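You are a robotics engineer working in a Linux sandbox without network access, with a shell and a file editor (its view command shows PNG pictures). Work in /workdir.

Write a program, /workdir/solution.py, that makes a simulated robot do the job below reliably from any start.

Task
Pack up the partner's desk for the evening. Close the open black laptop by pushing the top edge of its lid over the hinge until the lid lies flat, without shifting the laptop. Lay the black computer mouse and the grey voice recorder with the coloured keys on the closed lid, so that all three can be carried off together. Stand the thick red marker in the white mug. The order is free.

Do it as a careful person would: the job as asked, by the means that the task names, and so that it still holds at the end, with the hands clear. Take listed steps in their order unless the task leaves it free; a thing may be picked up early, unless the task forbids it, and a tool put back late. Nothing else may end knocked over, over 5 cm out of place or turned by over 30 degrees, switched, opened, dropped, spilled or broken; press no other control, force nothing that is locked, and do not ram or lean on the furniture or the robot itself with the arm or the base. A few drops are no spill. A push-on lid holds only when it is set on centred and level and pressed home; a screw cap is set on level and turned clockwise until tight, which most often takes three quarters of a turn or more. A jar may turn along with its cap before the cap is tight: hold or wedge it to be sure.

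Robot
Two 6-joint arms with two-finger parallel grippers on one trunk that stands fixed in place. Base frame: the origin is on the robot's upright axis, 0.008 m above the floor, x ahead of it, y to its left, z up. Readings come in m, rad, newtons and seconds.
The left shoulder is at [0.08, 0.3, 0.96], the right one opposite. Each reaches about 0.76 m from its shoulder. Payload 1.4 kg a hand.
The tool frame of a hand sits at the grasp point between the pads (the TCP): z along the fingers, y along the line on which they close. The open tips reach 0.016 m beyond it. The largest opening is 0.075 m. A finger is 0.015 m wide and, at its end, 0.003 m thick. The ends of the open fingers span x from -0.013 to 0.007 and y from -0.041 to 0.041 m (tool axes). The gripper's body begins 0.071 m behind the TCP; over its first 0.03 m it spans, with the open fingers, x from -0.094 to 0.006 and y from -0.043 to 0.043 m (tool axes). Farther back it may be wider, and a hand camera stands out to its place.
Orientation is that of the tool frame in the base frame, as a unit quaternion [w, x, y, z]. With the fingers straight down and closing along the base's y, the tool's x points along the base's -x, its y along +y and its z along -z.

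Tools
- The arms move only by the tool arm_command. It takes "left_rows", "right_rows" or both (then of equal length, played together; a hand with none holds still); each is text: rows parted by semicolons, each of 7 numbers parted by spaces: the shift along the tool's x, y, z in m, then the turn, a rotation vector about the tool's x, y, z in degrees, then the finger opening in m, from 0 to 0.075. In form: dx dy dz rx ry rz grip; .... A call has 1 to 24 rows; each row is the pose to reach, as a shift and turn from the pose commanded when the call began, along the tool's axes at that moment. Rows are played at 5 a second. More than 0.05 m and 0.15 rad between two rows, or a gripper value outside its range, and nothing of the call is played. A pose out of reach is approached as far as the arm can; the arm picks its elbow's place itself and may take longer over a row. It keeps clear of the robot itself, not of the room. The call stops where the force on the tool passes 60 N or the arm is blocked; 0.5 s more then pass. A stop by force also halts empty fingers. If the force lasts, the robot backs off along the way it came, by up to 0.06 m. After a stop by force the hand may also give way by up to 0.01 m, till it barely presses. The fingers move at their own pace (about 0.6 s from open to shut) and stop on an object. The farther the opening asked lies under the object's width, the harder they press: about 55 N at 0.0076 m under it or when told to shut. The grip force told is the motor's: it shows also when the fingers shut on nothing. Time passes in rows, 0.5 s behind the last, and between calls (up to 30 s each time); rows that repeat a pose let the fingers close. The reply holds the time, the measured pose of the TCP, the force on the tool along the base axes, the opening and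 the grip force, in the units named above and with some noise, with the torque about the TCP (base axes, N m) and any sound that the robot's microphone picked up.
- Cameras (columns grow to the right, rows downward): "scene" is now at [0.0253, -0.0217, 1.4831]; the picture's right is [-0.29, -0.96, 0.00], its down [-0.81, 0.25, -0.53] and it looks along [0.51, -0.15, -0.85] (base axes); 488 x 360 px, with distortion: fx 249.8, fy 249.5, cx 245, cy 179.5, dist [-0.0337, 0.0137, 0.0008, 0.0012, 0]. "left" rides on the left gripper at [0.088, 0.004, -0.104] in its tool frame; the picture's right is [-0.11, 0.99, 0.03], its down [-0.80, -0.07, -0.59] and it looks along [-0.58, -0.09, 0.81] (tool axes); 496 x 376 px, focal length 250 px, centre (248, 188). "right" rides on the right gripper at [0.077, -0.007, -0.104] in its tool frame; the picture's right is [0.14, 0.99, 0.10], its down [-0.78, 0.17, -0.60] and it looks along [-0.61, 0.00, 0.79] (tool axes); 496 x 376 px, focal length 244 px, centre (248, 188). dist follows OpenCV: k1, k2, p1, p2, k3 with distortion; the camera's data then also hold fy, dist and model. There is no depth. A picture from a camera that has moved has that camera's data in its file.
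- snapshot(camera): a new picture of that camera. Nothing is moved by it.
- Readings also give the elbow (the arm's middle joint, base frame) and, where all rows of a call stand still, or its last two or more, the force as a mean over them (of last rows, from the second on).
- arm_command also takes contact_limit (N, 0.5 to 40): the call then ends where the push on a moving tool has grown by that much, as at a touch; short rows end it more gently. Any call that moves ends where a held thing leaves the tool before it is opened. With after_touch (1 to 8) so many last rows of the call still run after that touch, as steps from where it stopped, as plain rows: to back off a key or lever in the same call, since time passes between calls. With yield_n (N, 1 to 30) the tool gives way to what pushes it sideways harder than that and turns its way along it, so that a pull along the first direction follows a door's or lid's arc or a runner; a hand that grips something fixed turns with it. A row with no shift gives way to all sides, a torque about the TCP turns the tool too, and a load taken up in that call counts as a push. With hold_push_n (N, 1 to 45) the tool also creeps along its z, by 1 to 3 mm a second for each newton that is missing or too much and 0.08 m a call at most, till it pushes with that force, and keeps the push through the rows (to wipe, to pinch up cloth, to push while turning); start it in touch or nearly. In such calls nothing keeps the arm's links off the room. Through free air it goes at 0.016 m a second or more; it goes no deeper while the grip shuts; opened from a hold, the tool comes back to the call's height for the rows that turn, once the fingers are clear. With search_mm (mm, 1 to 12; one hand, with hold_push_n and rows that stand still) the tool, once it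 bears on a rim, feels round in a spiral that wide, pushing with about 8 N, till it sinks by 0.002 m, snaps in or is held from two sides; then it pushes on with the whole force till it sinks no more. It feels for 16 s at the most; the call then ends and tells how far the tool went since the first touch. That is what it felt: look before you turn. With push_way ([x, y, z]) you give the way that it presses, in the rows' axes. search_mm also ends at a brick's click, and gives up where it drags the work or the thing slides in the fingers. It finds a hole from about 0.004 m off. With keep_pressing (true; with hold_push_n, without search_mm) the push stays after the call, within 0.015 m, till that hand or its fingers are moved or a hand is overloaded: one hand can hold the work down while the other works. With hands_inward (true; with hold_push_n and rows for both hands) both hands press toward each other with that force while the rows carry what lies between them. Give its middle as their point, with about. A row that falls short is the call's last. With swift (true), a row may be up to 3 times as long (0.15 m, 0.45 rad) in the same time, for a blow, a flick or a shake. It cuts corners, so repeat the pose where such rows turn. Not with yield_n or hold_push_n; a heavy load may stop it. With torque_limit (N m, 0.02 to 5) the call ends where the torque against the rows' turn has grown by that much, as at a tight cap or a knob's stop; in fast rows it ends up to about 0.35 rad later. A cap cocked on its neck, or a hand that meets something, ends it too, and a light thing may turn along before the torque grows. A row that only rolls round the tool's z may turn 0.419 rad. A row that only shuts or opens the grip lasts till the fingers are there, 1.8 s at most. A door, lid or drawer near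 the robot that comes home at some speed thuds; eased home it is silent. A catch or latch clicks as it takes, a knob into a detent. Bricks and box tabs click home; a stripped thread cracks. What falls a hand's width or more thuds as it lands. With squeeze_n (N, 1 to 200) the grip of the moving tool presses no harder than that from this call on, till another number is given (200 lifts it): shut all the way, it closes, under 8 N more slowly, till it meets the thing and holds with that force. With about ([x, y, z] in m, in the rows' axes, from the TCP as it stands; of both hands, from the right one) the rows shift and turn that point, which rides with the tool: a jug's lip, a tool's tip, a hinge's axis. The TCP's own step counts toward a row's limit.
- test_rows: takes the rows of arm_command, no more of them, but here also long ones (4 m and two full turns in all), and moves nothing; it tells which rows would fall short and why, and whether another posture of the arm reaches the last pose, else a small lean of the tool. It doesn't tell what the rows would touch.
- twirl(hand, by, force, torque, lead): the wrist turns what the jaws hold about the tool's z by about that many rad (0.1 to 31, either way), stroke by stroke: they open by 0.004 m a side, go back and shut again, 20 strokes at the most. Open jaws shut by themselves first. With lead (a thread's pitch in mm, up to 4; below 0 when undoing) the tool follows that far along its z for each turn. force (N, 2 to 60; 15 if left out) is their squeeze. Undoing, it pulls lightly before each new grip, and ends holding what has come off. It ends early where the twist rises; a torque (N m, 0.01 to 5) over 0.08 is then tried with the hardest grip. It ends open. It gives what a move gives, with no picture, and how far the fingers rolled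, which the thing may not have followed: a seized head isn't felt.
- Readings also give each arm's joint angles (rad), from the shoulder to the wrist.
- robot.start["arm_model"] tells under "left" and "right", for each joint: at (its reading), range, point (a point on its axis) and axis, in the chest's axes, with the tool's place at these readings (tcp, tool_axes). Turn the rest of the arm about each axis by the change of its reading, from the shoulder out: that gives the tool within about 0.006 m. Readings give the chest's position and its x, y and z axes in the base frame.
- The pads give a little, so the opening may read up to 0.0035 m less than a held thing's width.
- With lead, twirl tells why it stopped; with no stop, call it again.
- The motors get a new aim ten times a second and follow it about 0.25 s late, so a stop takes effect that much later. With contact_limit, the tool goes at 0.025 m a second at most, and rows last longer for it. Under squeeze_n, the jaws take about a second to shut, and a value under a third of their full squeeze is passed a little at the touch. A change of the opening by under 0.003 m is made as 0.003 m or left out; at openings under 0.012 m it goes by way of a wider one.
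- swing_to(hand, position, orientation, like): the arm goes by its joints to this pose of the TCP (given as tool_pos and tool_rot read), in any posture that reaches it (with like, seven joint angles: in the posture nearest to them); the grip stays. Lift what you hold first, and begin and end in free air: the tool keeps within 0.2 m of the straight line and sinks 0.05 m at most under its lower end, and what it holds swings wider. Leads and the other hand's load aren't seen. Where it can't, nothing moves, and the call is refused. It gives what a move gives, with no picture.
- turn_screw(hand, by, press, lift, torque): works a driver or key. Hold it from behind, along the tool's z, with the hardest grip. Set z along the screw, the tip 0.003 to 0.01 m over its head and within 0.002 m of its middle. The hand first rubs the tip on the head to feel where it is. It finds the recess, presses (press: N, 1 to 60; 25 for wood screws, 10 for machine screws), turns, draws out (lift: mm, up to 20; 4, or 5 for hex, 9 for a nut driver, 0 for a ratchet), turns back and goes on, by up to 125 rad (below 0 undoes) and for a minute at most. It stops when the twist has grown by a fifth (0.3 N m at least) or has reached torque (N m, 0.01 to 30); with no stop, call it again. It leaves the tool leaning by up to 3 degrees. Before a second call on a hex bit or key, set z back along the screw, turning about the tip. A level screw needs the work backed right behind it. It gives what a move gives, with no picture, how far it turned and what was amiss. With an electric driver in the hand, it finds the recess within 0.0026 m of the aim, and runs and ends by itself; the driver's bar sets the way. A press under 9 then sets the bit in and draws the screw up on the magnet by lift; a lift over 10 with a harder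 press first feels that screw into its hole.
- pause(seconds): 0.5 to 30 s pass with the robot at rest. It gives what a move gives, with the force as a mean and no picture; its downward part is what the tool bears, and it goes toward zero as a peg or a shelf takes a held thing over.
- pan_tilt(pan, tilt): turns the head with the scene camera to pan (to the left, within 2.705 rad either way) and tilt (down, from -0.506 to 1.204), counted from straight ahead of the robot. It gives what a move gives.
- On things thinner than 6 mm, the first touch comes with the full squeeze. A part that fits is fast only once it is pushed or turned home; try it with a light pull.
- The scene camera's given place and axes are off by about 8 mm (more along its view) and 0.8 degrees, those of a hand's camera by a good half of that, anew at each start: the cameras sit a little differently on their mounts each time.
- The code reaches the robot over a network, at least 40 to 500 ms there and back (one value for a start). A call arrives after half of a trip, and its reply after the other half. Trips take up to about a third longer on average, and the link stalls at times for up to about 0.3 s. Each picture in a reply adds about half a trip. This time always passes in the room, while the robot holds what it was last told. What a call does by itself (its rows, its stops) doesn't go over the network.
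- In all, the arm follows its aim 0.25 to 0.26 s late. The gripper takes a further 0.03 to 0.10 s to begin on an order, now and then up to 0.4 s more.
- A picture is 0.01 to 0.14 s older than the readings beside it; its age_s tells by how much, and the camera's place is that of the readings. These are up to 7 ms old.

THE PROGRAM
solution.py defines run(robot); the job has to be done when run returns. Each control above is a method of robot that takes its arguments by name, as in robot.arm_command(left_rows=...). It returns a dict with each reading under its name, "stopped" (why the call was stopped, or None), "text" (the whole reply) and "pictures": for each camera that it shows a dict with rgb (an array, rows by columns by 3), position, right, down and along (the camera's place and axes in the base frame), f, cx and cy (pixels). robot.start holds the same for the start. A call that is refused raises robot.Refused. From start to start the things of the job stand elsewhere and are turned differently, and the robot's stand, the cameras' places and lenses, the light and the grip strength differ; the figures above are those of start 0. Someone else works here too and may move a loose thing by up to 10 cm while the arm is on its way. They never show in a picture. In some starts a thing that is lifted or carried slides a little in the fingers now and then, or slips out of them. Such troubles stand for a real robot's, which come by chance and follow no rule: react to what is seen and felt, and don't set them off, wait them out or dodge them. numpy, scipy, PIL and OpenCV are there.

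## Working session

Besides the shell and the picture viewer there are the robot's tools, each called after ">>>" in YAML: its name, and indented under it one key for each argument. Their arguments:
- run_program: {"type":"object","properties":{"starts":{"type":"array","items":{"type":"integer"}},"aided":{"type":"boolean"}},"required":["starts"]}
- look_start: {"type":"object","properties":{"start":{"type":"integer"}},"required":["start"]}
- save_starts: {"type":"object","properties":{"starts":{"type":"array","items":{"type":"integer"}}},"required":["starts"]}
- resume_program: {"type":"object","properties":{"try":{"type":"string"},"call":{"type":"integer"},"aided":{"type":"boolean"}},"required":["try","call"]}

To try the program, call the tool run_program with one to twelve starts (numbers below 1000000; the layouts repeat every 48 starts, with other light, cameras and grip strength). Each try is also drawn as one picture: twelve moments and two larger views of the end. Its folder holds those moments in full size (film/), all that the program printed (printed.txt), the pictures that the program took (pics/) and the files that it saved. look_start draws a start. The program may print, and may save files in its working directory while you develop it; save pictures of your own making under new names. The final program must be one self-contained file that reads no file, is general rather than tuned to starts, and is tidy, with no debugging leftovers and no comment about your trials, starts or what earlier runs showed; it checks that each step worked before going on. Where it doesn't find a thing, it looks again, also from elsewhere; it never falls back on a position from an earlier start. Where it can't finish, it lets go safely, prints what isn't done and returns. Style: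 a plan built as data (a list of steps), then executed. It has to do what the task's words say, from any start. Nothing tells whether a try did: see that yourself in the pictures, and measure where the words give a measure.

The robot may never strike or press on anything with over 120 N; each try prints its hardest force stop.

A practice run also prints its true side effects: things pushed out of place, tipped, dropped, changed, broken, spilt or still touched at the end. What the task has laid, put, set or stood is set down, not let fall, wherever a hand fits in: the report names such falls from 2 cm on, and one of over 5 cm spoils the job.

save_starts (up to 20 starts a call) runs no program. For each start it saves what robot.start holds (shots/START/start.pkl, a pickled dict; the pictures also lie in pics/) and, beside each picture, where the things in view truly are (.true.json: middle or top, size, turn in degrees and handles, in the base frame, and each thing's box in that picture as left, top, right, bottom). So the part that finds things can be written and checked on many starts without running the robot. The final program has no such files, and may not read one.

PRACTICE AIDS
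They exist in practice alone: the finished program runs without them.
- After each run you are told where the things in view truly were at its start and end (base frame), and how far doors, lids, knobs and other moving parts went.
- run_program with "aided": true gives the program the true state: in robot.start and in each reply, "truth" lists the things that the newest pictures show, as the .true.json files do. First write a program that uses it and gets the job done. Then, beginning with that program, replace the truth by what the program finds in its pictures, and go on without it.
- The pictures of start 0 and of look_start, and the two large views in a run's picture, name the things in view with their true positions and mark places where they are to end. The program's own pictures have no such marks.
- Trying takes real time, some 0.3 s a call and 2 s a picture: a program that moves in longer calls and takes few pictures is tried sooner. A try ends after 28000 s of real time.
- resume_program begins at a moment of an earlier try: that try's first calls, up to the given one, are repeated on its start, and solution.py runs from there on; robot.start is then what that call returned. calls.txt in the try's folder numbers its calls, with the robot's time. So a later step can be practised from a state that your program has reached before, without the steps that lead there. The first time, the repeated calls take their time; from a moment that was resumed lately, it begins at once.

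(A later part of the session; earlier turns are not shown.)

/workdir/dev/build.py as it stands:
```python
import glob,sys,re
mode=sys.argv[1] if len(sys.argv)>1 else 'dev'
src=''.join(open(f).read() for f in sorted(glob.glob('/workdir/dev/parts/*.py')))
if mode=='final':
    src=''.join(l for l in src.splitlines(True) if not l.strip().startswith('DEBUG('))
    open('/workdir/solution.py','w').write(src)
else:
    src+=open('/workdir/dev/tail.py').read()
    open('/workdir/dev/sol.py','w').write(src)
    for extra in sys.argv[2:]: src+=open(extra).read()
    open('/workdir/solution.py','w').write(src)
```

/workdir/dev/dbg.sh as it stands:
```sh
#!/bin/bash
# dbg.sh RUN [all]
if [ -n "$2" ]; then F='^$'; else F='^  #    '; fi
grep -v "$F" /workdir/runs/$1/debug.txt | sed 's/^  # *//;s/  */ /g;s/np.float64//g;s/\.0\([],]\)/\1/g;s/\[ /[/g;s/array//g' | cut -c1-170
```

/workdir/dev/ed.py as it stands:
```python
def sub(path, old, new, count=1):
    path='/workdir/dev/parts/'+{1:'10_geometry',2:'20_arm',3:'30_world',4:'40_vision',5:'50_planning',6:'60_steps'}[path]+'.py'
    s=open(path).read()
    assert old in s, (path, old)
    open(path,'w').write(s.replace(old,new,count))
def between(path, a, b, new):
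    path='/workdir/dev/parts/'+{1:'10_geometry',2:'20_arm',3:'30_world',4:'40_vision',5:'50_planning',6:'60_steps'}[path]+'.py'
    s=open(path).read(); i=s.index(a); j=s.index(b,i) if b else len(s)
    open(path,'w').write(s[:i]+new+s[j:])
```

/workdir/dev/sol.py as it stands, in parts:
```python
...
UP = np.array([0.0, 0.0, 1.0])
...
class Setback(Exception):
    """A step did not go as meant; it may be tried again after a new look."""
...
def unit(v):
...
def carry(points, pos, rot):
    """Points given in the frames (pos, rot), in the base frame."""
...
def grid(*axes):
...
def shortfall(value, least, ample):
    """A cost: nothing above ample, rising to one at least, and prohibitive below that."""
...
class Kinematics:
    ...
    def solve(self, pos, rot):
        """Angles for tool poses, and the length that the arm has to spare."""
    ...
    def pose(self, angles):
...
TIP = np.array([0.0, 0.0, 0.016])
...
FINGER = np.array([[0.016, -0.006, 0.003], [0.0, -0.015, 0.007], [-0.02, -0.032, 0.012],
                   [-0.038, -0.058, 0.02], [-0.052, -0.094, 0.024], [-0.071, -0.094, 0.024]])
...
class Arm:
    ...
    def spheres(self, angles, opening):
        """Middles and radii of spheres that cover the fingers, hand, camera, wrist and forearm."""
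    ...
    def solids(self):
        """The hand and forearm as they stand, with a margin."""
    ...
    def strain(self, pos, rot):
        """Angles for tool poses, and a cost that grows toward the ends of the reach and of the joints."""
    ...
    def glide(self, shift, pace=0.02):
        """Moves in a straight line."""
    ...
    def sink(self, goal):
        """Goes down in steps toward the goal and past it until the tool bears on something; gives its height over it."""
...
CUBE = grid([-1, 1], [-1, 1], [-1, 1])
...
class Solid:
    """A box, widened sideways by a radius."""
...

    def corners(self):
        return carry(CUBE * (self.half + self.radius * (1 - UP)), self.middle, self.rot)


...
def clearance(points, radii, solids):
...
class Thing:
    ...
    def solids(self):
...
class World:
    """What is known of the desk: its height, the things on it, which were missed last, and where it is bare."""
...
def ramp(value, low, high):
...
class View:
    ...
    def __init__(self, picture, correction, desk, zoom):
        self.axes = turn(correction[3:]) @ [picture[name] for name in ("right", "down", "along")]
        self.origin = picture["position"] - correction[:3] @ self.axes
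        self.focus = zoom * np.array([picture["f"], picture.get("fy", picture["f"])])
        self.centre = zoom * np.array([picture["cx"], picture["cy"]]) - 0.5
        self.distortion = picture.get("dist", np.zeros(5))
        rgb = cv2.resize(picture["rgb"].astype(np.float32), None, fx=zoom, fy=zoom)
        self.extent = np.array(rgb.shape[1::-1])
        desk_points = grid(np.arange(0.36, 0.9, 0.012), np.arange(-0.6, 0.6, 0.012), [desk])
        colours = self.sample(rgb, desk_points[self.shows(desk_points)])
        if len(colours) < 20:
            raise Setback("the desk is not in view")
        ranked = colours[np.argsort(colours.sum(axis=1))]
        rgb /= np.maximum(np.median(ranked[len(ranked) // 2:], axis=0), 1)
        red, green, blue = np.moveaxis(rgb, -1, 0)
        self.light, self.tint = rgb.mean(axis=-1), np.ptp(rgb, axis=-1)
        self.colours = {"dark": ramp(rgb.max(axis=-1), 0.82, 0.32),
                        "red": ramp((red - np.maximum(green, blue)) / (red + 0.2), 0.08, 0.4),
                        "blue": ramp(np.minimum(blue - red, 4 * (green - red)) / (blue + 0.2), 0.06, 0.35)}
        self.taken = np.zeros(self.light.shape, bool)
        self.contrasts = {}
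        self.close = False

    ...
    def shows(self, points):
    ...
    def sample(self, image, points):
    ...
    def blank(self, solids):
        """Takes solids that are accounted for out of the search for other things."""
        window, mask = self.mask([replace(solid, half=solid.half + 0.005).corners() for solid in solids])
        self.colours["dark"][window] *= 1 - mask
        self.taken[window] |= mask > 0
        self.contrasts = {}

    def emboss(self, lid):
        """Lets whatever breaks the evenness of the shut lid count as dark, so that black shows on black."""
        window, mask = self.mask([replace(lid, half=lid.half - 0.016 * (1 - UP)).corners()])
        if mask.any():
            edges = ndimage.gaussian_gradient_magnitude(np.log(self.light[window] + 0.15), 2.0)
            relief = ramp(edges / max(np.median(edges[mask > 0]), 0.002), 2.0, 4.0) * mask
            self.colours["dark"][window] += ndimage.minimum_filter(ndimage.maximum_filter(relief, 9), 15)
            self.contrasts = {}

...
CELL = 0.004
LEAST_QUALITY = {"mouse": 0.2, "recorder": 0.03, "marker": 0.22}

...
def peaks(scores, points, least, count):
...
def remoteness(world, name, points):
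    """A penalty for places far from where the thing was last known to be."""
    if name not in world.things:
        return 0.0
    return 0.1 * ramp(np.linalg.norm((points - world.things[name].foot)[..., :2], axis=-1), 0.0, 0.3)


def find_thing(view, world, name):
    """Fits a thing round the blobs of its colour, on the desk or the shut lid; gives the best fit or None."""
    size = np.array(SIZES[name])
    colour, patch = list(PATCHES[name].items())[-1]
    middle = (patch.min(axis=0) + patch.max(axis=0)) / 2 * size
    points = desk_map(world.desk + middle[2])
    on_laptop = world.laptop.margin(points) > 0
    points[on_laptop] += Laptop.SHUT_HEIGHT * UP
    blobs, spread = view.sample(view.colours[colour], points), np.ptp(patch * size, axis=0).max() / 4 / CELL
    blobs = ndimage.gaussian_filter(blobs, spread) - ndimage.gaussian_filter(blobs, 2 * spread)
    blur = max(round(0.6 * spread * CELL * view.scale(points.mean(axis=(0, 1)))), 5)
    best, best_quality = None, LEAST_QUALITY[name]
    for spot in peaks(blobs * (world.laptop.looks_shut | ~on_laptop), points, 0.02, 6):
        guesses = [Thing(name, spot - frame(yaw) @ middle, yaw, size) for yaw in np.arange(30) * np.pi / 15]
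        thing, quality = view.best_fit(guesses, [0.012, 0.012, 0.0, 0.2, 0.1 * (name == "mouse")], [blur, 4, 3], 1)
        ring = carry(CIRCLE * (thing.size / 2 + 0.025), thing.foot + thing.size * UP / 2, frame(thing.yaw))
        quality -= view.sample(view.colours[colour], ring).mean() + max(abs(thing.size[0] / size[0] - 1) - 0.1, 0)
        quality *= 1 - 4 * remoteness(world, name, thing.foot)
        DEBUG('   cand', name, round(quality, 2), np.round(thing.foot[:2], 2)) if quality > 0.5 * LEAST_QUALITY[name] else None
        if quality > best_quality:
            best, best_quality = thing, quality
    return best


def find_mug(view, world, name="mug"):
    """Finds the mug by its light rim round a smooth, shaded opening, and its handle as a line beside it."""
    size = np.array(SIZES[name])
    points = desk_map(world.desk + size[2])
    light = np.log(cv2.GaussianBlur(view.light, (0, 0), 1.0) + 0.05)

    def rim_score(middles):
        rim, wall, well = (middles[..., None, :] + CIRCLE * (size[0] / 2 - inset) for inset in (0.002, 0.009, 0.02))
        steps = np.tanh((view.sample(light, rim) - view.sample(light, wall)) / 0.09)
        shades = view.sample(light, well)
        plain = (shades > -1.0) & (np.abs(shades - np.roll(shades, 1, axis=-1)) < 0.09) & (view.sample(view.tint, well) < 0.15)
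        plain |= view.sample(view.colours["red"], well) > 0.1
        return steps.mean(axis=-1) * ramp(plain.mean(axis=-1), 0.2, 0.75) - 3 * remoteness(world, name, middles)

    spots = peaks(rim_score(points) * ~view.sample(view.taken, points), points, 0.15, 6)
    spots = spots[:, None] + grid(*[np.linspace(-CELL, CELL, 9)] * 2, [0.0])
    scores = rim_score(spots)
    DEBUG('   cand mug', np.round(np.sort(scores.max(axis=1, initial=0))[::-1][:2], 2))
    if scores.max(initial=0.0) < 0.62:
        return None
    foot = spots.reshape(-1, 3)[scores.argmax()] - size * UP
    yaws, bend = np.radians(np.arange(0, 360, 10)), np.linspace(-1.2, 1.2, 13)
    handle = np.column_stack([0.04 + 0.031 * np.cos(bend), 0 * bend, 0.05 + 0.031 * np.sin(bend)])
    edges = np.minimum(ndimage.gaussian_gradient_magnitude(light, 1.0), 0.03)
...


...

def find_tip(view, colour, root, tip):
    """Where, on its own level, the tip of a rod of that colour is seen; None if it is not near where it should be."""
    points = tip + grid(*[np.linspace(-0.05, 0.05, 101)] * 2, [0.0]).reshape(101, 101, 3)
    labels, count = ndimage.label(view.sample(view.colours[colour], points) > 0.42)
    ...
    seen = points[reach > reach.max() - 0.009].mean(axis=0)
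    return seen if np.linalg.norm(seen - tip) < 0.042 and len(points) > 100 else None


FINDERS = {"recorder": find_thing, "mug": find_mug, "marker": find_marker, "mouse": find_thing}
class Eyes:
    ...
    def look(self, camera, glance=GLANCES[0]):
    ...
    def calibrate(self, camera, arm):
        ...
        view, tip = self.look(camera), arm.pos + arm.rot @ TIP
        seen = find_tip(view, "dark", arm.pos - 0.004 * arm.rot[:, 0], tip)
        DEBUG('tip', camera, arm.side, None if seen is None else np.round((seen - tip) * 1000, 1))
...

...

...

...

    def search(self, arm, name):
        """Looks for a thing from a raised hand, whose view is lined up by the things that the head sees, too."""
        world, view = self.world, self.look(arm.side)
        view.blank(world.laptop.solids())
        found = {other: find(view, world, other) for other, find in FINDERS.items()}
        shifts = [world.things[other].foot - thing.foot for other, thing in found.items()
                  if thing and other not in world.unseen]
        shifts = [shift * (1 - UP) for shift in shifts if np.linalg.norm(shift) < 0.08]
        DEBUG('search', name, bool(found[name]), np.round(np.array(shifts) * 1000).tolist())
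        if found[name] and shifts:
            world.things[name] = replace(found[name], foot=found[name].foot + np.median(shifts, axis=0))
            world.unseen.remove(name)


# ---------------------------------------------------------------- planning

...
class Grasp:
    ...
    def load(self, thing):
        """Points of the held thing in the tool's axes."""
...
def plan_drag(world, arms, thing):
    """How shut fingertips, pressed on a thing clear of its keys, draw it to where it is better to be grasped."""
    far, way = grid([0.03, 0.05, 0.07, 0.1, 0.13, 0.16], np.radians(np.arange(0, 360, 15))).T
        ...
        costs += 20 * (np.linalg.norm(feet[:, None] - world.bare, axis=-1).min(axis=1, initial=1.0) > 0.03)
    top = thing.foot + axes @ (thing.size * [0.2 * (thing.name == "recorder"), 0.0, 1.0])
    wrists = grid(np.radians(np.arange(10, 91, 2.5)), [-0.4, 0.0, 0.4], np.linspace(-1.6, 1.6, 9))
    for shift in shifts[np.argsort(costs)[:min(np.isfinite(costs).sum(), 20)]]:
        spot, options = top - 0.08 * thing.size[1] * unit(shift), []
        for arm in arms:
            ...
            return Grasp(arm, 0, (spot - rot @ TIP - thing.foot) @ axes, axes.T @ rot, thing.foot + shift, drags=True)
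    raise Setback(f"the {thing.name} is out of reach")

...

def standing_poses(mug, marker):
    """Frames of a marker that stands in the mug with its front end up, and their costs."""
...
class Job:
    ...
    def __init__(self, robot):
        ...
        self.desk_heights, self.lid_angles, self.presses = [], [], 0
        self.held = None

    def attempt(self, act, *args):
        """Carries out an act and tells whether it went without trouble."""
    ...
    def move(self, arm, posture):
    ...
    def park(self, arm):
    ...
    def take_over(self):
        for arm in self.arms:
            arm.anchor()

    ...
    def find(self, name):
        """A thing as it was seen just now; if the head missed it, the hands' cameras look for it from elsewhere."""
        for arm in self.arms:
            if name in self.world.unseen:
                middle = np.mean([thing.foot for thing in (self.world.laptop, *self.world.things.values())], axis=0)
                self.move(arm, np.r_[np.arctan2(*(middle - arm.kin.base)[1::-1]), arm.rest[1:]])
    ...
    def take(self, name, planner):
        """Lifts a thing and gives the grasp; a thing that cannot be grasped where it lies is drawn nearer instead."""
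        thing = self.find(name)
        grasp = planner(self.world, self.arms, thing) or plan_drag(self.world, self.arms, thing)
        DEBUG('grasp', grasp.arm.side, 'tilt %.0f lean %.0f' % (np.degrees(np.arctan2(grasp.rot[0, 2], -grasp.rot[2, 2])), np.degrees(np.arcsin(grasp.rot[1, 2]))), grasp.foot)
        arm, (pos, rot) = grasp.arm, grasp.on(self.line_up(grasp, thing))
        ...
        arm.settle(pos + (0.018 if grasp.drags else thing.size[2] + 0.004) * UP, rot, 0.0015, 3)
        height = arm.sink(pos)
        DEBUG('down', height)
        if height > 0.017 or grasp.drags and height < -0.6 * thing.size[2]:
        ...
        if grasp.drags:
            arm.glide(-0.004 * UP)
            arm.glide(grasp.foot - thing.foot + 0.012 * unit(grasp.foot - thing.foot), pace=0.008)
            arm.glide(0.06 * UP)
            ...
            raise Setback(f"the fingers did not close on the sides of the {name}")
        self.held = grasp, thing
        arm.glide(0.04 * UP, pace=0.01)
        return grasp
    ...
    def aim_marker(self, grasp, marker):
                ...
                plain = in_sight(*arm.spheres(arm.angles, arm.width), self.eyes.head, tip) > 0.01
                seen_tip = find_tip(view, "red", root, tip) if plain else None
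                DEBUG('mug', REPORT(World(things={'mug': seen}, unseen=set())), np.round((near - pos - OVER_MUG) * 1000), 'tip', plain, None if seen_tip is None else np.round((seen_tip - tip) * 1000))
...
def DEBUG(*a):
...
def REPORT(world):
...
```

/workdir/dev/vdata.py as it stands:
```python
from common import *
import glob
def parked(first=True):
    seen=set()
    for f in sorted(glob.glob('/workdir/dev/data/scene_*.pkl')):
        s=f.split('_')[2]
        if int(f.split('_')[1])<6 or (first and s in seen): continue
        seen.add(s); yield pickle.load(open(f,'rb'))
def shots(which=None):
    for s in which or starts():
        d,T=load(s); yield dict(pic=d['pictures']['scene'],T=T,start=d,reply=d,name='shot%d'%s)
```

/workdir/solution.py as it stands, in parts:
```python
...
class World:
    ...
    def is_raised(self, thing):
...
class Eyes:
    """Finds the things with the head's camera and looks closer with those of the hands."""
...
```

View /tmp/a.png

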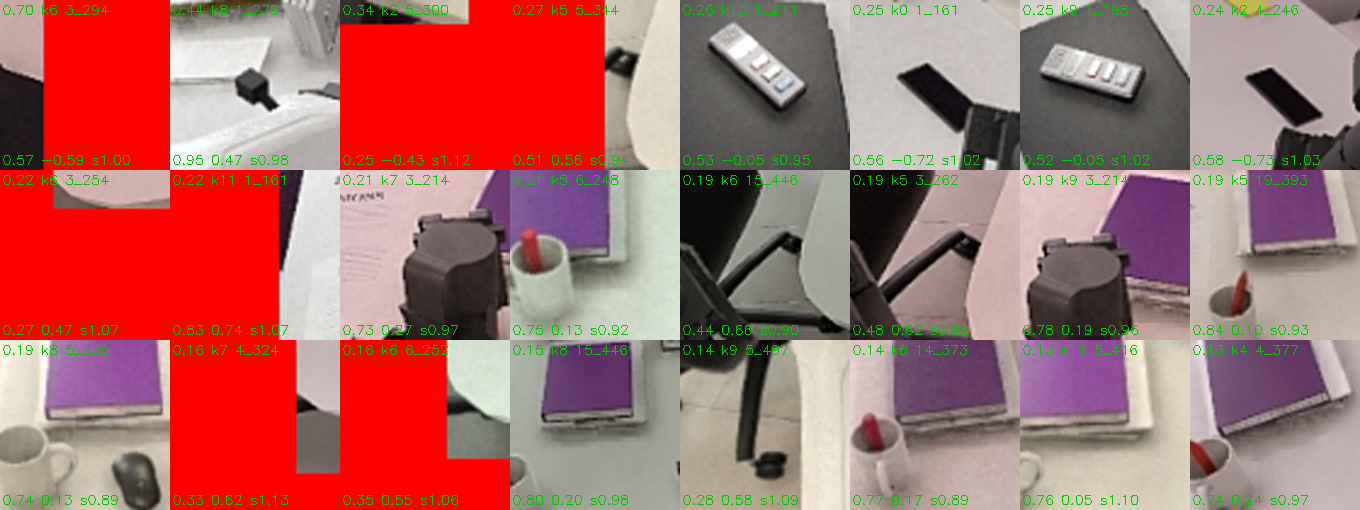

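```bash
cd /workdir/dev && ./dbg.sh 027_start18 | tail -16 | grep -v 'STEP' | cut -c1-120; ./dbg.sh 027_start19 a | awk '/lay the mouse/{p=1} p{print; n++} n>22{exit}' | grep -v 'STEP\|red in\|cand\|snap' | cut -c1-120; python3 - <<'E'
import cv2,glob,numpy as np,pickle
f=sorted(glob.glob('/workdir/runs/027_start18/fit_*mouse*'))[-2:]+sorted(glob.glob('/workdir/runs/027_start19/fit_*mouse*'))[2:3]
cv2.imwrite('/tmp/a.png',np.hstack([cv2.imread(x) for x in f]))
E
```

```text
survey L(-4,0,-1|0 a0.0/-0.0) rec(0,4,-1|6) mug(0,0,-1|168) mar(-1,-12,-6|-1) mou(-59,-70,-1|-7) unseen {'mouse'}
search mouse True [[5, 3, 0], [0, 0, 0]]
transfer cost 0.0 pick 0.0 best pick 0.0
grasp right tilt 0 lean 0 [0.4877 -0.3077 0.7702]
inspect mouse [0.] [0. 0. 0.] 0.0 mou(-188,-262,-1|12)
Setback: the mouse is no longer where it was seen
survey L(-5,0,-1|-0 a0.7/-0.0) rec(1,2,-1|-3) mug(-3,-1,-1|168) mar(-4,-13,-6|-1) mou(-188,-262,-1|12) unseen {'mouse'}
search mouse True [[0, 2, 0], [0, 0, 0]]
transfer cost 0.0 pick 0.0 best pick 0.0
grasp right tilt 0 lean 0 [0.4861 -0.3076 0.7702]
inspect mouse [0.] [0. 0. 0.] 0.0 mou(-231,-272,-1|28)
Setback: the mouse is no longer where it was seen
survey L(-5,0,-1|-0 a0.0/-0.0) rec(0,3,-1|-5) mug(-1,0,-1|8) mar(-2,-12,-6|19) mou(-231,-272,-1|28) unseen {'mouse'}
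Not done: lay the mouse on the lid
drag cost 0.4296 10.6173 pitch 16 shift [-155. -41.]
grasp right tilt -12 lean -74 [0.6085 -0.0655 0.7471]
inspect mouse [0.32] [-9.1 -0.5 -9.9] 4.8 mou(-3,-5,-11|12)
inspect mouse [0.3] [-12.8 -0.5 -7.8] 1.4 mou(-7,-5,-9|9)
inspect mouse [0.3] [-9. 3.3 -9.3] 2.4 mou(-3,-1,-10|10)
sink [-1.1 -0. 6.2] 0
sink [0.4 0.3 3.5] 2
sink [0.5 0.1 -0.9] 0
sink [2.7 0.6 0.1] 6
sink [4.2 0.9 0.3] 11
down 0.0003
survey L(-1,-6,-1|0 a0.0/-0.0) rec(3,-3,-2|-10) mug(4,-2,-1|-3) mar(5,5,-1|0) mou(6,-3,6|6)
```

View /tmp/a.png

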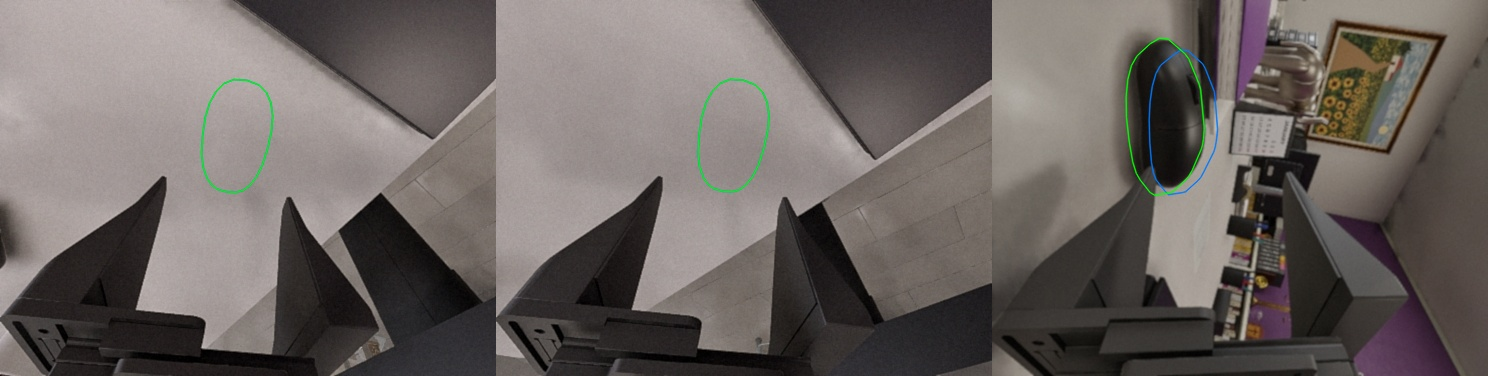

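```bash
cd /workdir/dev && python3 - <<'E'
from ed import *
sub(3,'''    def corners(self):
        return carry(CUBE * (self.half + self.radius * (1 - UP)), self.middle, self.rot)
''','''    def corners(self, margin=0.0):
        return carry(CUBE * (self.half + self.radius * (1 - UP) + margin), self.middle, self.rot)
''')
sub(4,'''self.colours = {"dark": ramp(rgb.max(axis=-1), 0.82, 0.32),''','''self.colours = {"dark": ramp(rgb.max(axis=-1), 0.82, 0.32) * ramp(self.tint, 0.26, 0.13),''')
sub(4,'[replace(solid, half=solid.half + 0.005).corners() for solid in solids]','[solid.corners(0.005) for solid in solids]')
sub(4,'[replace(lid, half=lid.half - 0.016 * (1 - UP)).corners()]','[lid.corners(-0.016 * (1 - UP))]')
sub(4,'"mouse": 0.2, "recorder"','"mouse": 0.17, "recorder"')
sub(4,'''    for spot in peaks(blobs * (world.laptop.looks_shut | ~on_laptop), points, 0.02, 6):''',
'''    for spot in peaks(blobs * view.shows(points) * (world.laptop.looks_shut | ~on_laptop), points, 0.02, 8):''')
sub(4,'''        quality -= view.sample(view.colours[colour], ring).mean() + max(abs(thing.size[0] / size[0] - 1) - 0.1, 0)
        quality *= 1 - 4 * remoteness(world, name, thing.foot)
''','''        quality -= np.mean(view.sample(view.colours[colour], ring) ** 3) + max(abs(thing.size[0] / size[0] - 1) - 0.1, 0)
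        quality *= view.shows(ring).all() * (1 - 5 * remoteness(world, name, thing.foot))
''')
sub(4,'''    return 0.1 * ramp(np.linalg.norm((points - world.things[name].foot)[..., :2], axis=-1), 0.0, 0.3)''',
'''    return 0.1 * ramp(np.linalg.norm((points - world.things[name].foot)[..., :2], axis=-1), 0.05, 0.35)''')
sub(4,'''def find_tip(view, colour, root, tip):
    """Where, on its own level, the tip of a rod of that colour is seen; None if it is not near where it should be."""
    points = tip + grid(*[np.linspace(-0.05, 0.05, 101)] * 2, [0.0]).reshape(101, 101, 3)''','''def find_tip(view, colour, root, tip, doubt):
    """Where, on its own level, the tip of a rod of that colour is seen; None if it is not near where it should be."""
    points = tip + doubt * grid(*[np.linspace(-1.2, 1.2, 101)] * 2, [0.0]).reshape(101, 101, 3)''')
sub(4,'np.linalg.norm(seen - tip) < 0.042 and','np.linalg.norm(seen - tip) < doubt and')
sub(4,'arm.pos - 0.004 * arm.rot[:, 0], tip)','arm.pos - 0.004 * arm.rot[:, 0], tip, 0.042 if camera == "scene" else 0.014)')
sub(6,'find_tip(view, "red", root, tip)','find_tip(view, "red", root, tip, 0.042)')
between(4,'    def search(self, arm, name):',None,'''    def search(self, arm, name):
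        """Looks for a thing from a raised hand, whose view is lined up by the things that the head sees, too."""
        world, view = self.world, self.look(arm.side)
        fingers = [Solid(arm.pos + arm.rot @ [-0.003, 0.0, z], arm.rot, np.array([0.01, thickness + 0.004, 0.01]))
                   for z, _, thickness in FINGER]
        view.blank(world.laptop.solids() + fingers)
        found = {other: find(view, world, other) for other, find in FINDERS.items()}
        shifts = [world.things[other].foot - thing.foot for other, thing in found.items()
                  if thing and other not in world.unseen]
        shifts = [shift * (1 - UP) for shift in shifts if np.linalg.norm(shift) < 0.06] or [np.zeros(3)]
        DEBUG('search', name, found[name] and REPORT(World(things={name: found[name]}, unseen=set())), np.round(np.array(shifts) * 1000).tolist())
        if found[name]:
            world.things[name] = replace(found[name], foot=found[name].foot + np.median(shifts, axis=0))
            world.unseen.remove(name)
''')
sub(5,'''def standing_poses(''','''def plan_lookout(world, arm, target):
    """A raised posture from which the hand's camera sees the target beyond its fingertips."""
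    yaw = np.arctan2(*(target - arm.kin.base)[1::-1])
    postures = grid(yaw + np.linspace(-0.6, 0.6, 7), np.linspace(-1.9, -0.7, 7), np.linspace(0.7, 2.1, 8),
                    [1.0, 1.35], [-0.4, 0.0, 0.4], [-1.4, 0.0, 1.4])
    pos, rot = arm.kin.pose(postures)
    rays = ((target - pos)[:, None] @ rot)[:, 0] - arm.lens
    points, radii = arm.spheres(postures, 0.0)
    gaps = np.minimum(clearance(points, radii, world.solids()), pos[:, 2] - world.desk - 0.1)
    costs = arm.strain(pos, rot)[1] + shortfall(gaps, 0.05, 0.1) + np.linalg.norm(rays, axis=1)
    return postures[np.argmin(costs + np.linalg.norm(unit(rays) - unit([-0.25, 0.0, 1.0]), axis=1))]


def standing_poses(''')
between(6,'''        for arm in self.arms:
            if name in self.world.unseen:''','''        if name in self.world.unseen:
            raise''','''        things = self.world.things
        near = [things[name]] if name in things else list(things.values()) or [self.world.laptop]
        for arm in self.arms:
            if name in self.world.unseen:
                arm.grip = 0.0
                self.move(arm, plan_lookout(self.world, arm, np.mean([thing.foot for thing in near], axis=0)))
                self.eyes.search(arm, name)
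                self.park(arm)
''')
sub(6,'''        grasp = planner(self.world, self.arms, thing) or plan_drag(self.world, self.arms, thing)
''','''        planners = [plan_drag, planner] if name == self.missed else [planner, plan_drag]
        grasp = next(filter(None, (plan(self.world, self.arms, thing) for plan in planners)), None)
        if not grasp:
            raise Setback(f"the {name} is out of reach")
''')
sub(6,'''        height = arm.sink(pos)
        DEBUG('down', height)''','''        self.missed = None if grasp.drags else name
        height = arm.sink(pos)
        DEBUG('down', height)''')
sub(6,'''        self.held = grasp, thing
''','''        self.held, self.missed = (grasp, thing), None
''')
sub(6,'''        self.held = None

    def attempt''','''        self.held, self.missed = None, None

    def attempt''')
sub(6,'''"""Lifts a thing and gives the grasp; a thing that cannot be grasped where it lies is drawn nearer instead."""''','''"""Lifts a thing and gives the grasp; one that is out of grasp, or was just missed, is drawn nearer instead."""''')
sub(5,'''    raise Setback(f"the {thing.name} is out of reach")''','''    return None''')
sub(5,'''draw it to where it is better to be grasped."""''','''draw it to where it is better grasped; or None."""''')
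E
./dbg.sh 027_start19 a | grep -v 'cand\|snap\|red in' | grep -B14 'did not come' | cut -c1-120; python3 build.py dev; python3 vt5.py 027_start18 027_start19 | sed 's/laptop known[^;]*;//; s/red in mug[^;]*;//' | cut -c13-260 | awk 'NR%5==0' | head -20
```

```text
sink [0.2 -0.9 -1.3] 0
sink [1.1 -0.3 -3.1] 3
sink [2.7 0.2 -3.3] 8
sink [3.9 0.6 -2.6] 14
down -0.0026
survey L(-1,-5,-1|0 a0.0/-0.0) rec(3,-3,-2|-9) mug(4,-2,-1|-3) mar(5,5,-1|1) mou(6,-4,6|6)
STEP lay the mouse on the lid
drag cost 0.9561 10.694 pitch 16 shift [-155. -41.]
grasp right tilt -28 lean -72 [0.6143 -0.066 0.7471]
inspect mouse [0.38] [-9.7 -0.7 -10.2] 3.8 mou(-4,-4,-4|10)
inspect mouse [0.31] [-13.6 -0.4 -8. ] 0.4 mou(-8,-4,-2|7)
inspect mouse [0.3] [-11. 2.3 -9.5] 0.5 mou(-5,-1,-3|7)
sink [5. 0.7 29.5] 22
down 0.0295
Setback: the fingers did not come down on the mouse as meant
101 1s  recorder 0.22 [0.48 0.09]; mug [0.98 0.6 ];  marker 0.53 [0.45 0.22]; mouse 0.53 [0.65 0.11]; survey L(10,-3,0|-0 a38.8/37.6) rec(11,6,0|-5) mug(12,7,0|8) mar(11,0,0|1) mou(15,4,0|-4)
219 1s  recorder 0.2 [ 0.62 -0.29]; mug [0.99 0.54];  marker 0.52 [0.45 0.22]; mouse 0.32 [0.71 0.18]; survey L(12,0,0|-0 a0.1/-0.0) rec(14,2,0|-4) mug(12,8,0|-12) mar(12,0,0|-0) mou(18,5,0|5)
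241 1s  recorder 0.15 [ 0.63 -0.29]; mug [0.98 0.61];  marker 0.51 [0.45 0.22]; mouse 0.25 [0.71 0.18]; survey L(12,-3,0|-0 a0.1/-0.0) rec(14,0,0|-5) mug(12,7,0|-12) mar(8,3,0|0) mou(14,4,0|7)
257 1s  recorder 0.11 [ 0.63 -0.29]; mug [0.99 0.57];  marker 0.53 [0.45 0.22]; mouse 0.26 [0.71 0.18]; survey L(12,-4,0|-0 a0.2/-0.0) rec(14,-3,0|-4) mug(8,4,0|-2) mar(7,-1,0|1) mou(14,2,0|9)
315 1s  recorder 0.13 [ 0.62 -0.29]; mug [0.97 0.56];  mouse 0.27 [0.71 0.18]; survey L(12,-3,0|-0 a0.2/-0.0) rec(14,-2,0|-3) mug(14,9,0|168) mar(13,-3,-5|-1) mou(12,4,0|5)
331 1s  recorder 0.09 [ 0.62 -0.29]; mug [0.96 0.63];  mouse 0.25 [0.71 0.18]; survey L(12,-4,0|0 a0.0/-0.0) rec(13,-3,0|-5) mug(7,8,0|8) mar(6,-4,-5|19) mou(17,2,0|5)
353 1s  recorder 0.18 [ 0.62 -0.29]; mug [0.99 0.62];  mouse 0.29 [0.71 0.18]; survey L(13,0,0|-0 a0.0/-0.0) rec(13,1,0|6) mug(13,8,0|8) mar(12,-4,-5|19) mou(17,5,0|8)
385 1s  recorder 0.15 [ 0.63 -0.29]; mug [0.98 0.56];  mouse 0.25 [0.71 0.18]; survey L(12,-3,0|-0 a0.1/-0.0) rec(14,-2,0|-6) mug(12,9,0|-82) mar(11,-3,-5|-71) mou(18,3,0|11)
030 5s  laptop 0.19; recorder 0.05 [ 0.58 -0.03]; mug [0.98 0.7 ];  marker 0.57 [0.56 0.25]; mouse 0.32 [ 0.78 -0.02]; mouse 0.25 [ 0.79 -0.14]; mouse 0.14 [ 0.77 -0.53]; survey L(16,-6,0|0 a105.3/103.9) rec(19,4,0|-12) mug(20,1,0|-3) mar(20,9,0|0)
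178 1s  recorder 0.1 [ 0.67 -0.39]; mug [0.98 0.67];  marker 0.57 [0.56 0.25]; mouse 0.51 [ 0.78 -0.02]; survey L(16,-8,0|-0 a0.0/-0.0) rec(19,-9,-1|1) mug(22,1,0|-3) mar(20,9,0|0) mou(24,-3,0|7)
284 1s  recorder 0.1 [ 0.67 -0.39]; mug [0.98 0.6 ];  mouse 0.48 [ 0.79 -0.03]; mouse 0.15 [0.84 0.1 ]; survey L(16,-8,0|-0 a0.0/-0.0) rec(19,-9,-1|3) mug(20,1,0|57) mar(11,7,-5|70) mou(25,-4,7|6)
```

```bash
cd /workdir/dev && cat > trk.py <<'E'
import pickle,numpy as np,sys
log=pickle.load(open('/workdir/runs/%s/log.pkl'%sys.argv[1],'rb')); last=None; thr=float(sys.argv[3]) if len(sys.argv)>3 else 0.003
for i,(n,kw,r) in enumerate(log):
    for t in r.get('truth',[]):
        if t['name']=={'mouse':'computer mouse','recorder':'voice recorder','laptop':'partner laptop'}.get(sys.argv[2],sys.argv[2]):
            c=np.array(t['centre'])
            if last is None or np.linalg.norm(c-last)>thr:
                side='left' if 'left_rows' in kw else 'right'
                print(i,np.round(c*1000).astype(int),round(t['yaw']),side[0],np.round(np.array(r.get(side+'_tool_pos',[0]))*1000).astype(int)); last=c
E
python3 trk.py 027_start19 mouse | head -24; ./dbg.sh 027_start19 | grep 'drag cost\|grasp\|^down\|Setb\|STEP' | tail -32 | cut -c1-100
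```

```text
0 [757 -20 768] -4 r [ 269 -585  886]
148 [762 -21 768] 0 r [580 -68 759]
174 [758 -21 768] 1 r [583 -70 759]
198 [763 -21 768] 2 r [580 -70 759]
302 [759 -21 768] 4 r [582 -68 757]
322 [763 -21 768] 4 r [765 -35 787]
324 [602 -66 768] 4 r [602 -76 780]
325 [598 -67 768] 2 r [591 -80 811]
347 [601 -67 768] 3 r [605 -67 795]
350 [ 525 -104  768] -3 r [ 525 -108  793]
351 [ 505 -114  768] -5 r [ 494 -123  821]
379 [ 497 -111  768] -10 r [ 498 -123  761]
380 [ 492 -113  782] -10 r [ 493 -125  776]
381 [ 623 -260  834] -76 r [ 614 -265  826]
382 [ 625 -262  824] -77 r [ 617 -266  815]
383 [ 624 -262  811] -77 r [ 616 -267  802]
384 [ 625 -262  807] -77 r [ 616 -267  798]
385 [ 624 -262  801] -77 r [ 615 -267  793]
386 [ 624 -262  796] -77 r [ 616 -267  787]
388 [ 627 -262  794] -77 r [ 619 -266  785]
389 [ 630 -262  794] -77 r [ 621 -266  784]
down 0.0018
STEP lay the mouse on the lid
drag cost 0.3866 10.6087 pitch 16 shift [-155. -41.]
grasp right tilt -23 lean -72 [0.6083 -0.0663 0.7471]
down -0.0026
STEP lay the mouse on the lid
drag cost 0.9561 10.694 pitch 16 shift [-155. -41.]
grasp right tilt -28 lean -72 [0.6143 -0.066 0.7471]
down 0.0295
Setback: the fingers did not come down on the mouse as meant
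STEP lay the mouse on the lid
drag cost 0.9125 10.6888 pitch 16 shift [-155. -41.]
grasp right tilt -30 lean -71 [0.6139 -0.0659 0.7471]
down 0.0022
STEP stand the marker in the mug
grasp left tilt 0 lean 0 None
down -0.0068
STEP lay the mouse on the lid
drag cost 0.9737 10.6962 pitch 16 shift [-155. -41.]
grasp right tilt -28 lean -72 [0.6149 -0.067 0.7471]
down 0.0027
STEP lay the mouse on the lid
drag cost 0.4846 10.6263 pitch 16 shift [-155. -41.]
grasp right tilt 61 lean -55 [0.6099 -0.0671 0.7471]
down 0.0121
STEP lay the mouse on the lid
drag cost -1.0772 0.8 pitch 70 shift [-87. -50.]
grasp right tilt 4 lean -20 [0.5167 -0.1219 0.7471]
down -0.0079
STEP lay the mouse on the lid
grasp right tilt 30 lean 0 [0.616 -0.2663 0.7711]
down -0.0036
```

```bash
cd /workdir/dev && python3 - <<'E'
import pickle,numpy as np
from sol import *
log=pickle.load(open('/workdir/runs/027_start19/log.pkl','rb'))
for i in [*range(143,150),*range(170,175),*range(298,303),*range(319,325)]:
    n,kw,r=log[i]
    if n!='arm_command': continue
    R=Rotation.from_quat(np.roll(r['right_tool_rot'],-1)).as_matrix()
    m=[t for t in r.get('truth',[]) if t['name']=='computer mouse']
    print(i,np.round((np.array(r['right_tool_pos'])+R@TIP)*1000).astype(int),'up in tool',np.round(R[2],2),r['right_force'],m and (m[0]['centre'],m[0]['foot_top_z']))
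E
```

```text
143 [759 -19 780] up in tool [-0.09  0.96 -0.28] [-13.4, -4.4, 6.6] ([0.757, -0.02, 0.768], [0.748, 0.788])
144 [759 -19 776] up in tool [-0.09  0.96 -0.28] [-7.0, -2.4, 3.7] ([0.757, -0.02, 0.768], [0.748, 0.788])
145 [762 -19 777] up in tool [-0.08  0.96 -0.27] [-2.4, -0.8, 1.7] ([0.758, -0.02, 0.768], [0.748, 0.789])
146 [763 -18 777] up in tool [-0.08  0.96 -0.26] [1.3, 1.2, 0.8] ([0.759, -0.02, 0.768], [0.746, 0.791])
147 [764 -18 777] up in tool [-0.08  0.97 -0.25] [-8.5, -3.0, 4.9] ([0.759, -0.02, 0.768], [0.746, 0.791])
148 [596 -67 754] up in tool [-0.07  0.96 -0.28] [3.4, 1.1, -2.8] ([0.762, -0.021, 0.768], [0.741, 0.796])
149 [594 -67 811] up in tool [-0.08  0.96 -0.28] [3.2, 1.3, -5.1] ([0.762, -0.021, 0.768], [0.741, 0.796])
170 [762 -22 777] up in tool [-0.08  0.96 -0.27] [-9.9, -4.7, 5.8] ([0.762, -0.021, 0.768], [0.741, 0.796])
171 [765 -22 778] up in tool [-0.08  0.96 -0.26] [2.4, 0.7, -0.7] ([0.763, -0.02, 0.768], [0.741, 0.796])
172 [766 -22 778] up in tool [-0.08  0.97 -0.25] [-2.4, -0.9, 3.2] ([0.763, -0.02, 0.768], [0.741, 0.796])
173 [767 -22 777] up in tool [-0.07  0.97 -0.24] [-9.4, -3.6, 6.3] ([0.763, -0.02, 0.768], [0.741, 0.796])
174 [598 -70 755] up in tool [-0.07  0.96 -0.27] [4.4, 1.7, -4.7] ([0.758, -0.021, 0.768], [0.748, 0.788])
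298 [763 -21 780] up in tool [-0.09  0.95 -0.28] [-12.9, -4.4, 6.0] ([0.763, -0.021, 0.768], [0.741, 0.796])
299 [765 -21 778] up in tool [-0.09  0.96 -0.28] [1.3, 2.0, 0.1] ([0.763, -0.021, 0.768], [0.741, 0.796])
300 [767 -20 778] up in tool [-0.08  0.96 -0.27] [1.0, 0.0, 0.9] ([0.763, -0.021, 0.768], [0.741, 0.796])
301 [767 -20 778] up in tool [-0.08  0.96 -0.26] [-14.0, -5.6, 7.9] ([0.763, -0.021, 0.768], [0.741, 0.796])
302 [598 -68 752] up in tool [-0.09  0.95 -0.3 ] [3.7, 0.5, -2.9] ([0.759, -0.021, 0.768], [0.748, 0.788])
319 [773 -25 783] up in tool [-0.09 -0.96 -0.26] [-8.7, -3.1, 4.9] ([0.76, -0.021, 0.768], [0.747, 0.79])
320 [774 -25 783] up in tool [-0.08 -0.96 -0.25] [-8.0, -3.9, 5.7] ([0.761, -0.021, 0.768], [0.746, 0.791])
321 [776 -25 783] up in tool [-0.08 -0.97 -0.24] [-7.0, -3.8, 5.6] ([0.761, -0.021, 0.768], [0.744, 0.793])
322 [777 -25 784] up in tool [-0.07 -0.97 -0.23] [-7.4, -4.0, 4.9] ([0.763, -0.021, 0.768], [0.743, 0.794])
323 [779 -26 784] up in tool [-0.07 -0.97 -0.22] [-5.6, -2.3, 5.8] ([0.763, -0.021, 0.768], [0.742, 0.795])
324 [614 -67 777] up in tool [-0.06 -0.98 -0.2 ] [2.8, 1.2, -1.2] ([0.602, -0.066, 0.768], [0.748, 0.789])
```

```bash
cd /workdir/dev && python3 - <<'E'
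from ed import *
sub(6,'arm.glide(-0.004 * UP)','arm.glide(np.linalg.solve(arm.stiffness, -3.0 * UP))')
sub(6,'0.012 * unit(grasp.foot - thing.foot)','0.018 * unit(grasp.foot - thing.foot)')
sub(5,'''    top = thing.foot + axes @ (thing.size * [0.2 * (thing.name == "recorder"), 0.0, 1.0])
''','''    top = thing.foot + axes @ (thing.size * [0.22 * (thing.name == "recorder"), 0.0, 1.0])
    past_crest = thing.size * [0.14, 0.08, 0.0] * (thing.name != "recorder")
''')
sub(5,'top - 0.08 * thing.size[1] * unit(shift), []','top - axes @ (past_crest * unit(shift @ axes)), []')
E
python3 build.py dev; timeout 550 python3 feas.py | grep -c . ; timeout 500 python3 feas.py 2>&1 | grep -i 'reach\|error\|None' | cut -c1-200
```

```text
36
```

```bash
cd /workdir/dev && python3 - <<'E'
import pickle
for s in (1,7,8): print(s,pickle.load(open('/workdir/shots/%d/start.pkl'%s,'rb'))['right_tool_pos'])
E
python3 build.py dev; cat >> /workdir/solution.py <<'E'


_survey = Eyes.survey


def blind_survey(self):
    _survey(self)
    y = self.robot.start['right_tool_pos']
    name = BLIND[min(BLIND, key=lambda k: np.abs(np.array(k) - y).sum())]
    t = self.world.things.get(name)
    if t and not self.world.is_raised(t) and t.size[2] < 0.1:
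        self.world.unseen.add(name)
        if self.world.laptop.looks_shut and name == 'recorder': del self.world.things[name]


Eyes.survey = blind_survey
E
python3 - <<'E'
import pickle
B={tuple(pickle.load(open('/workdir/shots/%d/start.pkl'%s,'rb'))['right_tool_pos']):n for s,n in ((1,'recorder'),(7,'mouse'),(8,'marker'))}
open('/workdir/solution.py','a').write('BLIND = %r\n'%B)
E
```

```text
1 [0.3949, -0.3002, 0.885]
7 [0.3772, -0.4082, 0.8845]
8 [0.3968, -0.3026, 0.8841]
```

>>> run_program:
  starts: [1,7,8]
  aided: true

```text
start 1: the program ran to its end; ended at 500 s after 298 calls; force stops 0; side effects: none; picture: runs/028_start1/film.png
truly, at the start (base frame, m): partner laptop lid middle [0.542, -0.172, 0.88], turned to 101.3 degrees (shut 0.0, open 105.0); computer mouse middle [0.561, 0.169, 0.758], turned -84.0 degrees; partner laptop middle [0.513, -0.029, 0.748], turned -169.0 degrees; voice recorder middle [0.39, 0.162, 0.751], turned -79.0 degrees; marker middle [0.385, 0.238, 0.749], turned 20.0 degrees; mug middle [0.498, 0.31, 0.788], turned -179.0 degrees; voice recorder record key middle [0.386, 0.162, 0.764], slid to -0.0 (shut 0.0, open 0.002); voice recorder stop key middle [0.364, 0.157, 0.764], slid to -0.0 (shut 0.0, open 0.002); partner laptop power key middle [0.386, -0.154, 0.755], slid to -0.0 (shut 0.0, open 0.002); voice recorder play key middle [0.343, 0.153, 0.764], slid to -0.0 (shut 0.0, open 0.002); partner laptop print key middle [0.375, -0.102, 0.755], slid to -0.0 (shut 0.0, open 0.002); court diary middle [0.788, 0.299, 0.78], turned -76.0 degrees; summons sheet middle [0.687, 0.561, 0.741], its own corners [[0.519, 0.631, 0.741], [0.564, 0.426, 0.741], [0.854, 0.49, 0.741], [0.809, 0.695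, 0.74]], 100% lying open; paper stack middle [0.817, 0.3, 0.754], turned -76.0 degrees
truly, at the end (base frame, m): partner laptop lid middle [0.513, -0.028, 0.762], turned to -0.0 degrees (shut 0.0, open 105.0); computer mouse middle [0.422, -0.056, 0.783], turned -166.0 degrees; partner laptop middle [0.513, -0.029, 0.748], turned -169.0 degrees; voice recorder middle [0.39, 0.162, 0.751], turned -79.0 degrees; marker middle [0.523, 0.309, 0.816], turned 21.0 degrees; mug middle [0.498, 0.31, 0.788], turned -179.0 degrees; voice recorder play key middle [0.343, 0.153, 0.764], slid to -0.0 (shut 0.0, open 0.002); voice recorder stop key middle [0.364, 0.157, 0.764], slid to -0.0 (shut 0.0, open 0.002); voice recorder record key middle [0.386, 0.162, 0.764], slid to -0.0 (shut 0.0, open 0.002)
truly, parts that move: partner laptop lid turns from 0 (shut) to 105 (open) degrees: 101.3 at the start, -0 to 101.3 on the way, -0 at the end; voice recorder record key slides from 0 (shut) to 2 (open) mm: -0 at the start, -0 to -0 on the way, -0 at the end; voice recorder stop key slides from 0 (shut) to 2 (open) mm: -0 at the start, -0 to -0 on the way, -0 at the end; partner laptop power key slides from 0 (shut) to 2 (open) mm: -0 at the start, -0 to -0 on the way, -0 at the end; voice recorder play key slides from 0 (shut) to 2 (open) mm: -0 at the start, -0 to -0 on the way, -0 at the end; partner laptop print key slides from 0 (shut) to 2 (open) mm: -0 at the start, -0 to -0 on the way, -0 at the end
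Setback: the recorder is not to be seen
Setback: the recorder is not to be seen
Setback: the recorder is not to be seen
Setback: the recorder is not to be seen
Setback: the recorder is not to be seen
Setback: the recorder is not to be seen
Setback: the recorder is not to be seen
Setback: the recorder is not to be seen
Setback: the recorder is not to be seen
Setback: the recorder is not to be seen
Not done: lay the voice recorder on the lid

start 7: the program ran to its end; ended at 363 s after 293 calls; force stops 0; side effects: none; picture: runs/028_start7/film.png
truly, at the start (base frame, m): partner laptop lid middle [0.476, -0.271, 0.885], turned to 105.0 degrees (shut 0.0, open 105.0); computer mouse middle [0.591, 0.054, 0.767], turned -90.0 degrees; partner laptop middle [0.49, -0.119, 0.755], turned 175.0 degrees; voice recorder middle [0.408, 0.135, 0.758], turned 91.0 degrees; marker middle [0.416, 0.276, 0.756], turned 173.0 degrees; mug middle [0.549, 0.222, 0.795], turned 63.0 degrees; voice recorder record key middle [0.412, 0.135, 0.771], slid to -0.0 (shut 0.0, open 0.002); voice recorder stop key middle [0.434, 0.135, 0.771], slid to -0.0 (shut 0.0, open 0.002); voice recorder play key middle [0.456, 0.135, 0.771], slid to -0.0 (shut 0.0, open 0.002); partner laptop power key middle [0.332, -0.202, 0.762], slid to -0.0 (shut 0.0, open 0.002); partner laptop print key middle [0.337, -0.149, 0.762], slid to -0.0 (shut 0.0, open 0.002); summons sheet middle [0.777, 0.434, 0.748], its own corners [[0.626, 0.535, 0.748], [0.632, 0.325, 0.748], [0.928, 0.333, 0.748], [0.923, 0.543, 0.747]], 100% lying open
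truly, at the end (base frame, m): partner laptop lid middle [0.49, -0.118, 0.769], turned to -0.0 degrees (shut 0.0, open 105.0); computer mouse middle [0.535, -0.146, 0.792], turned -131.0 degrees; partner laptop middle [0.49, -0.119, 0.755], turned 175.0 degrees; voice recorder middle [0.387, -0.132, 0.783], turned -5.0 degrees; marker middle [0.552, 0.211, 0.823], turned 174.0 degrees; mug middle [0.549, 0.222, 0.795], turned 63.0 degrees; voice recorder play key middle [0.383, -0.18, 0.796], slid to -0.0 (shut 0.0, open 0.002); voice recorder stop key middle [0.385, -0.158, 0.796], slid to -0.0 (shut 0.0, open 0.002); voice recorder record key middle [0.387, -0.136, 0.796], slid to -0.0 (shut 0.0, open 0.002)
truly, parts that move: partner laptop lid turns from 0 (shut) to 105 (open) degrees: 105 at the start, -0 to 105 on the way, -0 at the end; voice recorder record key slides from 0 (shut) to 2 (open) mm: -0 at the start, -0 to -0 on the way, -0 at the end; voice recorder stop key slides from 0 (shut) to 2 (open) mm: -0 at the start, -0 to -0 on the way, -0 at the end; voice recorder play key slides from 0 (shut) to 2 (open) mm: -0 at the start, -0 to -0 on the way, -0 at the end; partner laptop power key slides from 0 (shut) to 2 (open) mm: -0 at the start, -0 to -0 on the way, -0 at the end; partner laptop print key slides from 0 (shut) to 2 (open) mm: -0 at the start, -0 to -0 on the way, -0 at the end
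Setback: the mouse is no longer where it was seen
The desk is packed up.

start 8: the program ran to its end; ended at 439 s after 313 calls; force stops 0; side effects: none; picture: runs/028_start8/film.png
truly, at the start (base frame, m): partner laptop lid middle [0.741, -0.101, 0.897], turned to 105.0 degrees (shut 0.0, open 105.0); computer mouse middle [0.625, 0.131, 0.78], turned 71.0 degrees; partner laptop middle [0.589, -0.122, 0.767], turned -82.0 degrees; voice recorder middle [0.452, 0.141, 0.77], turned -100.0 degrees; marker middle [0.422, 0.315, 0.768], turned -117.0 degrees; mug middle [0.593, 0.291, 0.807], turned 78.0 degrees; voice recorder play key middle [0.405, 0.15, 0.783], slid to -0.0 (shut 0.0, open 0.002); voice recorder stop key middle [0.426, 0.146, 0.783], slid to -0.0 (shut 0.0, open 0.002); voice recorder record key middle [0.448, 0.142, 0.783], slid to -0.0 (shut 0.0, open 0.002); partner laptop print key middle [0.654, -0.264, 0.774], slid to -0.0 (shut 0.0, open 0.002); partner laptop power key middle [0.706, -0.256, 0.774], slid to -0.0 (shut 0.0, open 0.002); summons sheet middle [0.765, 0.515, 0.76], its own corners [[0.599, 0.591, 0.76], [0.638, 0.384, 0.76], [0.93, 0.44, 0.76], [0.891, 0.646, 0.76]], 100% lying open
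truly, at the end (base frame, m): partner laptop lid middle [0.588, -0.122, 0.781], turned to -0.0 degrees (shut 0.0, open 105.0); computer mouse middle [0.596, -0.167, 0.804], turned 62.0 degrees; partner laptop middle [0.589, -0.122, 0.767], turned -82.0 degrees; voice recorder middle [0.578, -0.047, 0.795], turned -112.0 degrees; marker middle [0.594, 0.277, 0.835], turned -163.0 degrees; mug middle [0.6, 0.291, 0.807], turned 78.0 degrees
truly, parts that move: partner laptop lid turns from 0 (shut) to 105 (open) degrees: 105 at the start, -0 to 105.2 on the way, -0 at the end; voice recorder play key slides from 0 (shut) to 2 (open) mm: -0 at the start, -0 to -0 on the way, -0 at the end; voice recorder stop key slides from 0 (shut) to 2 (open) mm: -0 at the start, -0 to -0 on the way, -0 at the end; voice recorder record key slides from 0 (shut) to 2 (open) mm: -0 at the start, -0 to -0 on the way, -0 at the end; partner laptop print key slides from 0 (shut) to 2 (open) mm: -0 at the start, -0 to -0 on the way, -0 at the end; partner laptop power key slides from 0 (shut) to 2 (open) mm: -0 at the start, -0 to -0 on the way, -0 at the end
The desk is packed up.
```

```bash
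cd /workdir/dev && python3 build.py dev; for s in 1 7 8; do ./dbg.sh 028_start$s | grep -A3 '^search' | grep 'search\|inspect' | cut -c1-130 | head -10; echo; done
```

```text
search recorder None [[6, 4, 0], [10, 8, 0]]
search recorder None [[23, 27, 0]]
search recorder None [[6, 4, 0], [11, 8, 0]]
search recorder None [[20, 26, 0]]
search recorder None [[6, 4, 0], [11, 9, 0]]
search recorder None [[21, 27, 0]]
search recorder None [[6, 3, 0], [12, 8, 0]]
search recorder None [[22, 27, 0]]
search recorder None [[6, 3, 0], [11, 8, 0]]
search recorder None [[21, 27, 0]]

search mouse mou(-17,5,0|0) [[6, -7, 0]]
inspect mouse [0.38] [-8.2 5. -7. ] -5.9 mou(-20,3,-7|-5)
search mouse mou(-14,-8,0|-6) [[13, 8, 0]]
inspect mouse [0.44] [-11.4 2.7 -10.2] 1.6 mou(-12,3,-10|-4)

search marker None [[59, -1, 0]]
search marker mar(24,0,-1|1) [[0, 0, 0]]
inspect marker [0.63] [-22. 5.3 -2.7] -1.7 mar(2,5,-3|-1)
```

```bash
cd /workdir/dev && python3 - <<'E'
import cv2,glob,numpy as np,pickle,re
ims=[]
for s,n in ((1,2),(8,1)):
    log=pickle.load(open('/workdir/runs/028_start%d/log.pkl'%s,'rb')); last=None; k=0
    for l in open('/workdir/runs/028_start%d/debug.txt'%s):
        m=re.search(r'snap (\d+)',l)
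        if m: last=int(m.group(1))
        if '# search' in l and k<n: k+=1; ims.append(list(log[last][2]['pictures'].values())[0]['rgb'][...,::-1])
cv2.imwrite('/tmp/a.png',np.hstack(ims))
E
```

```text
(no output)
```

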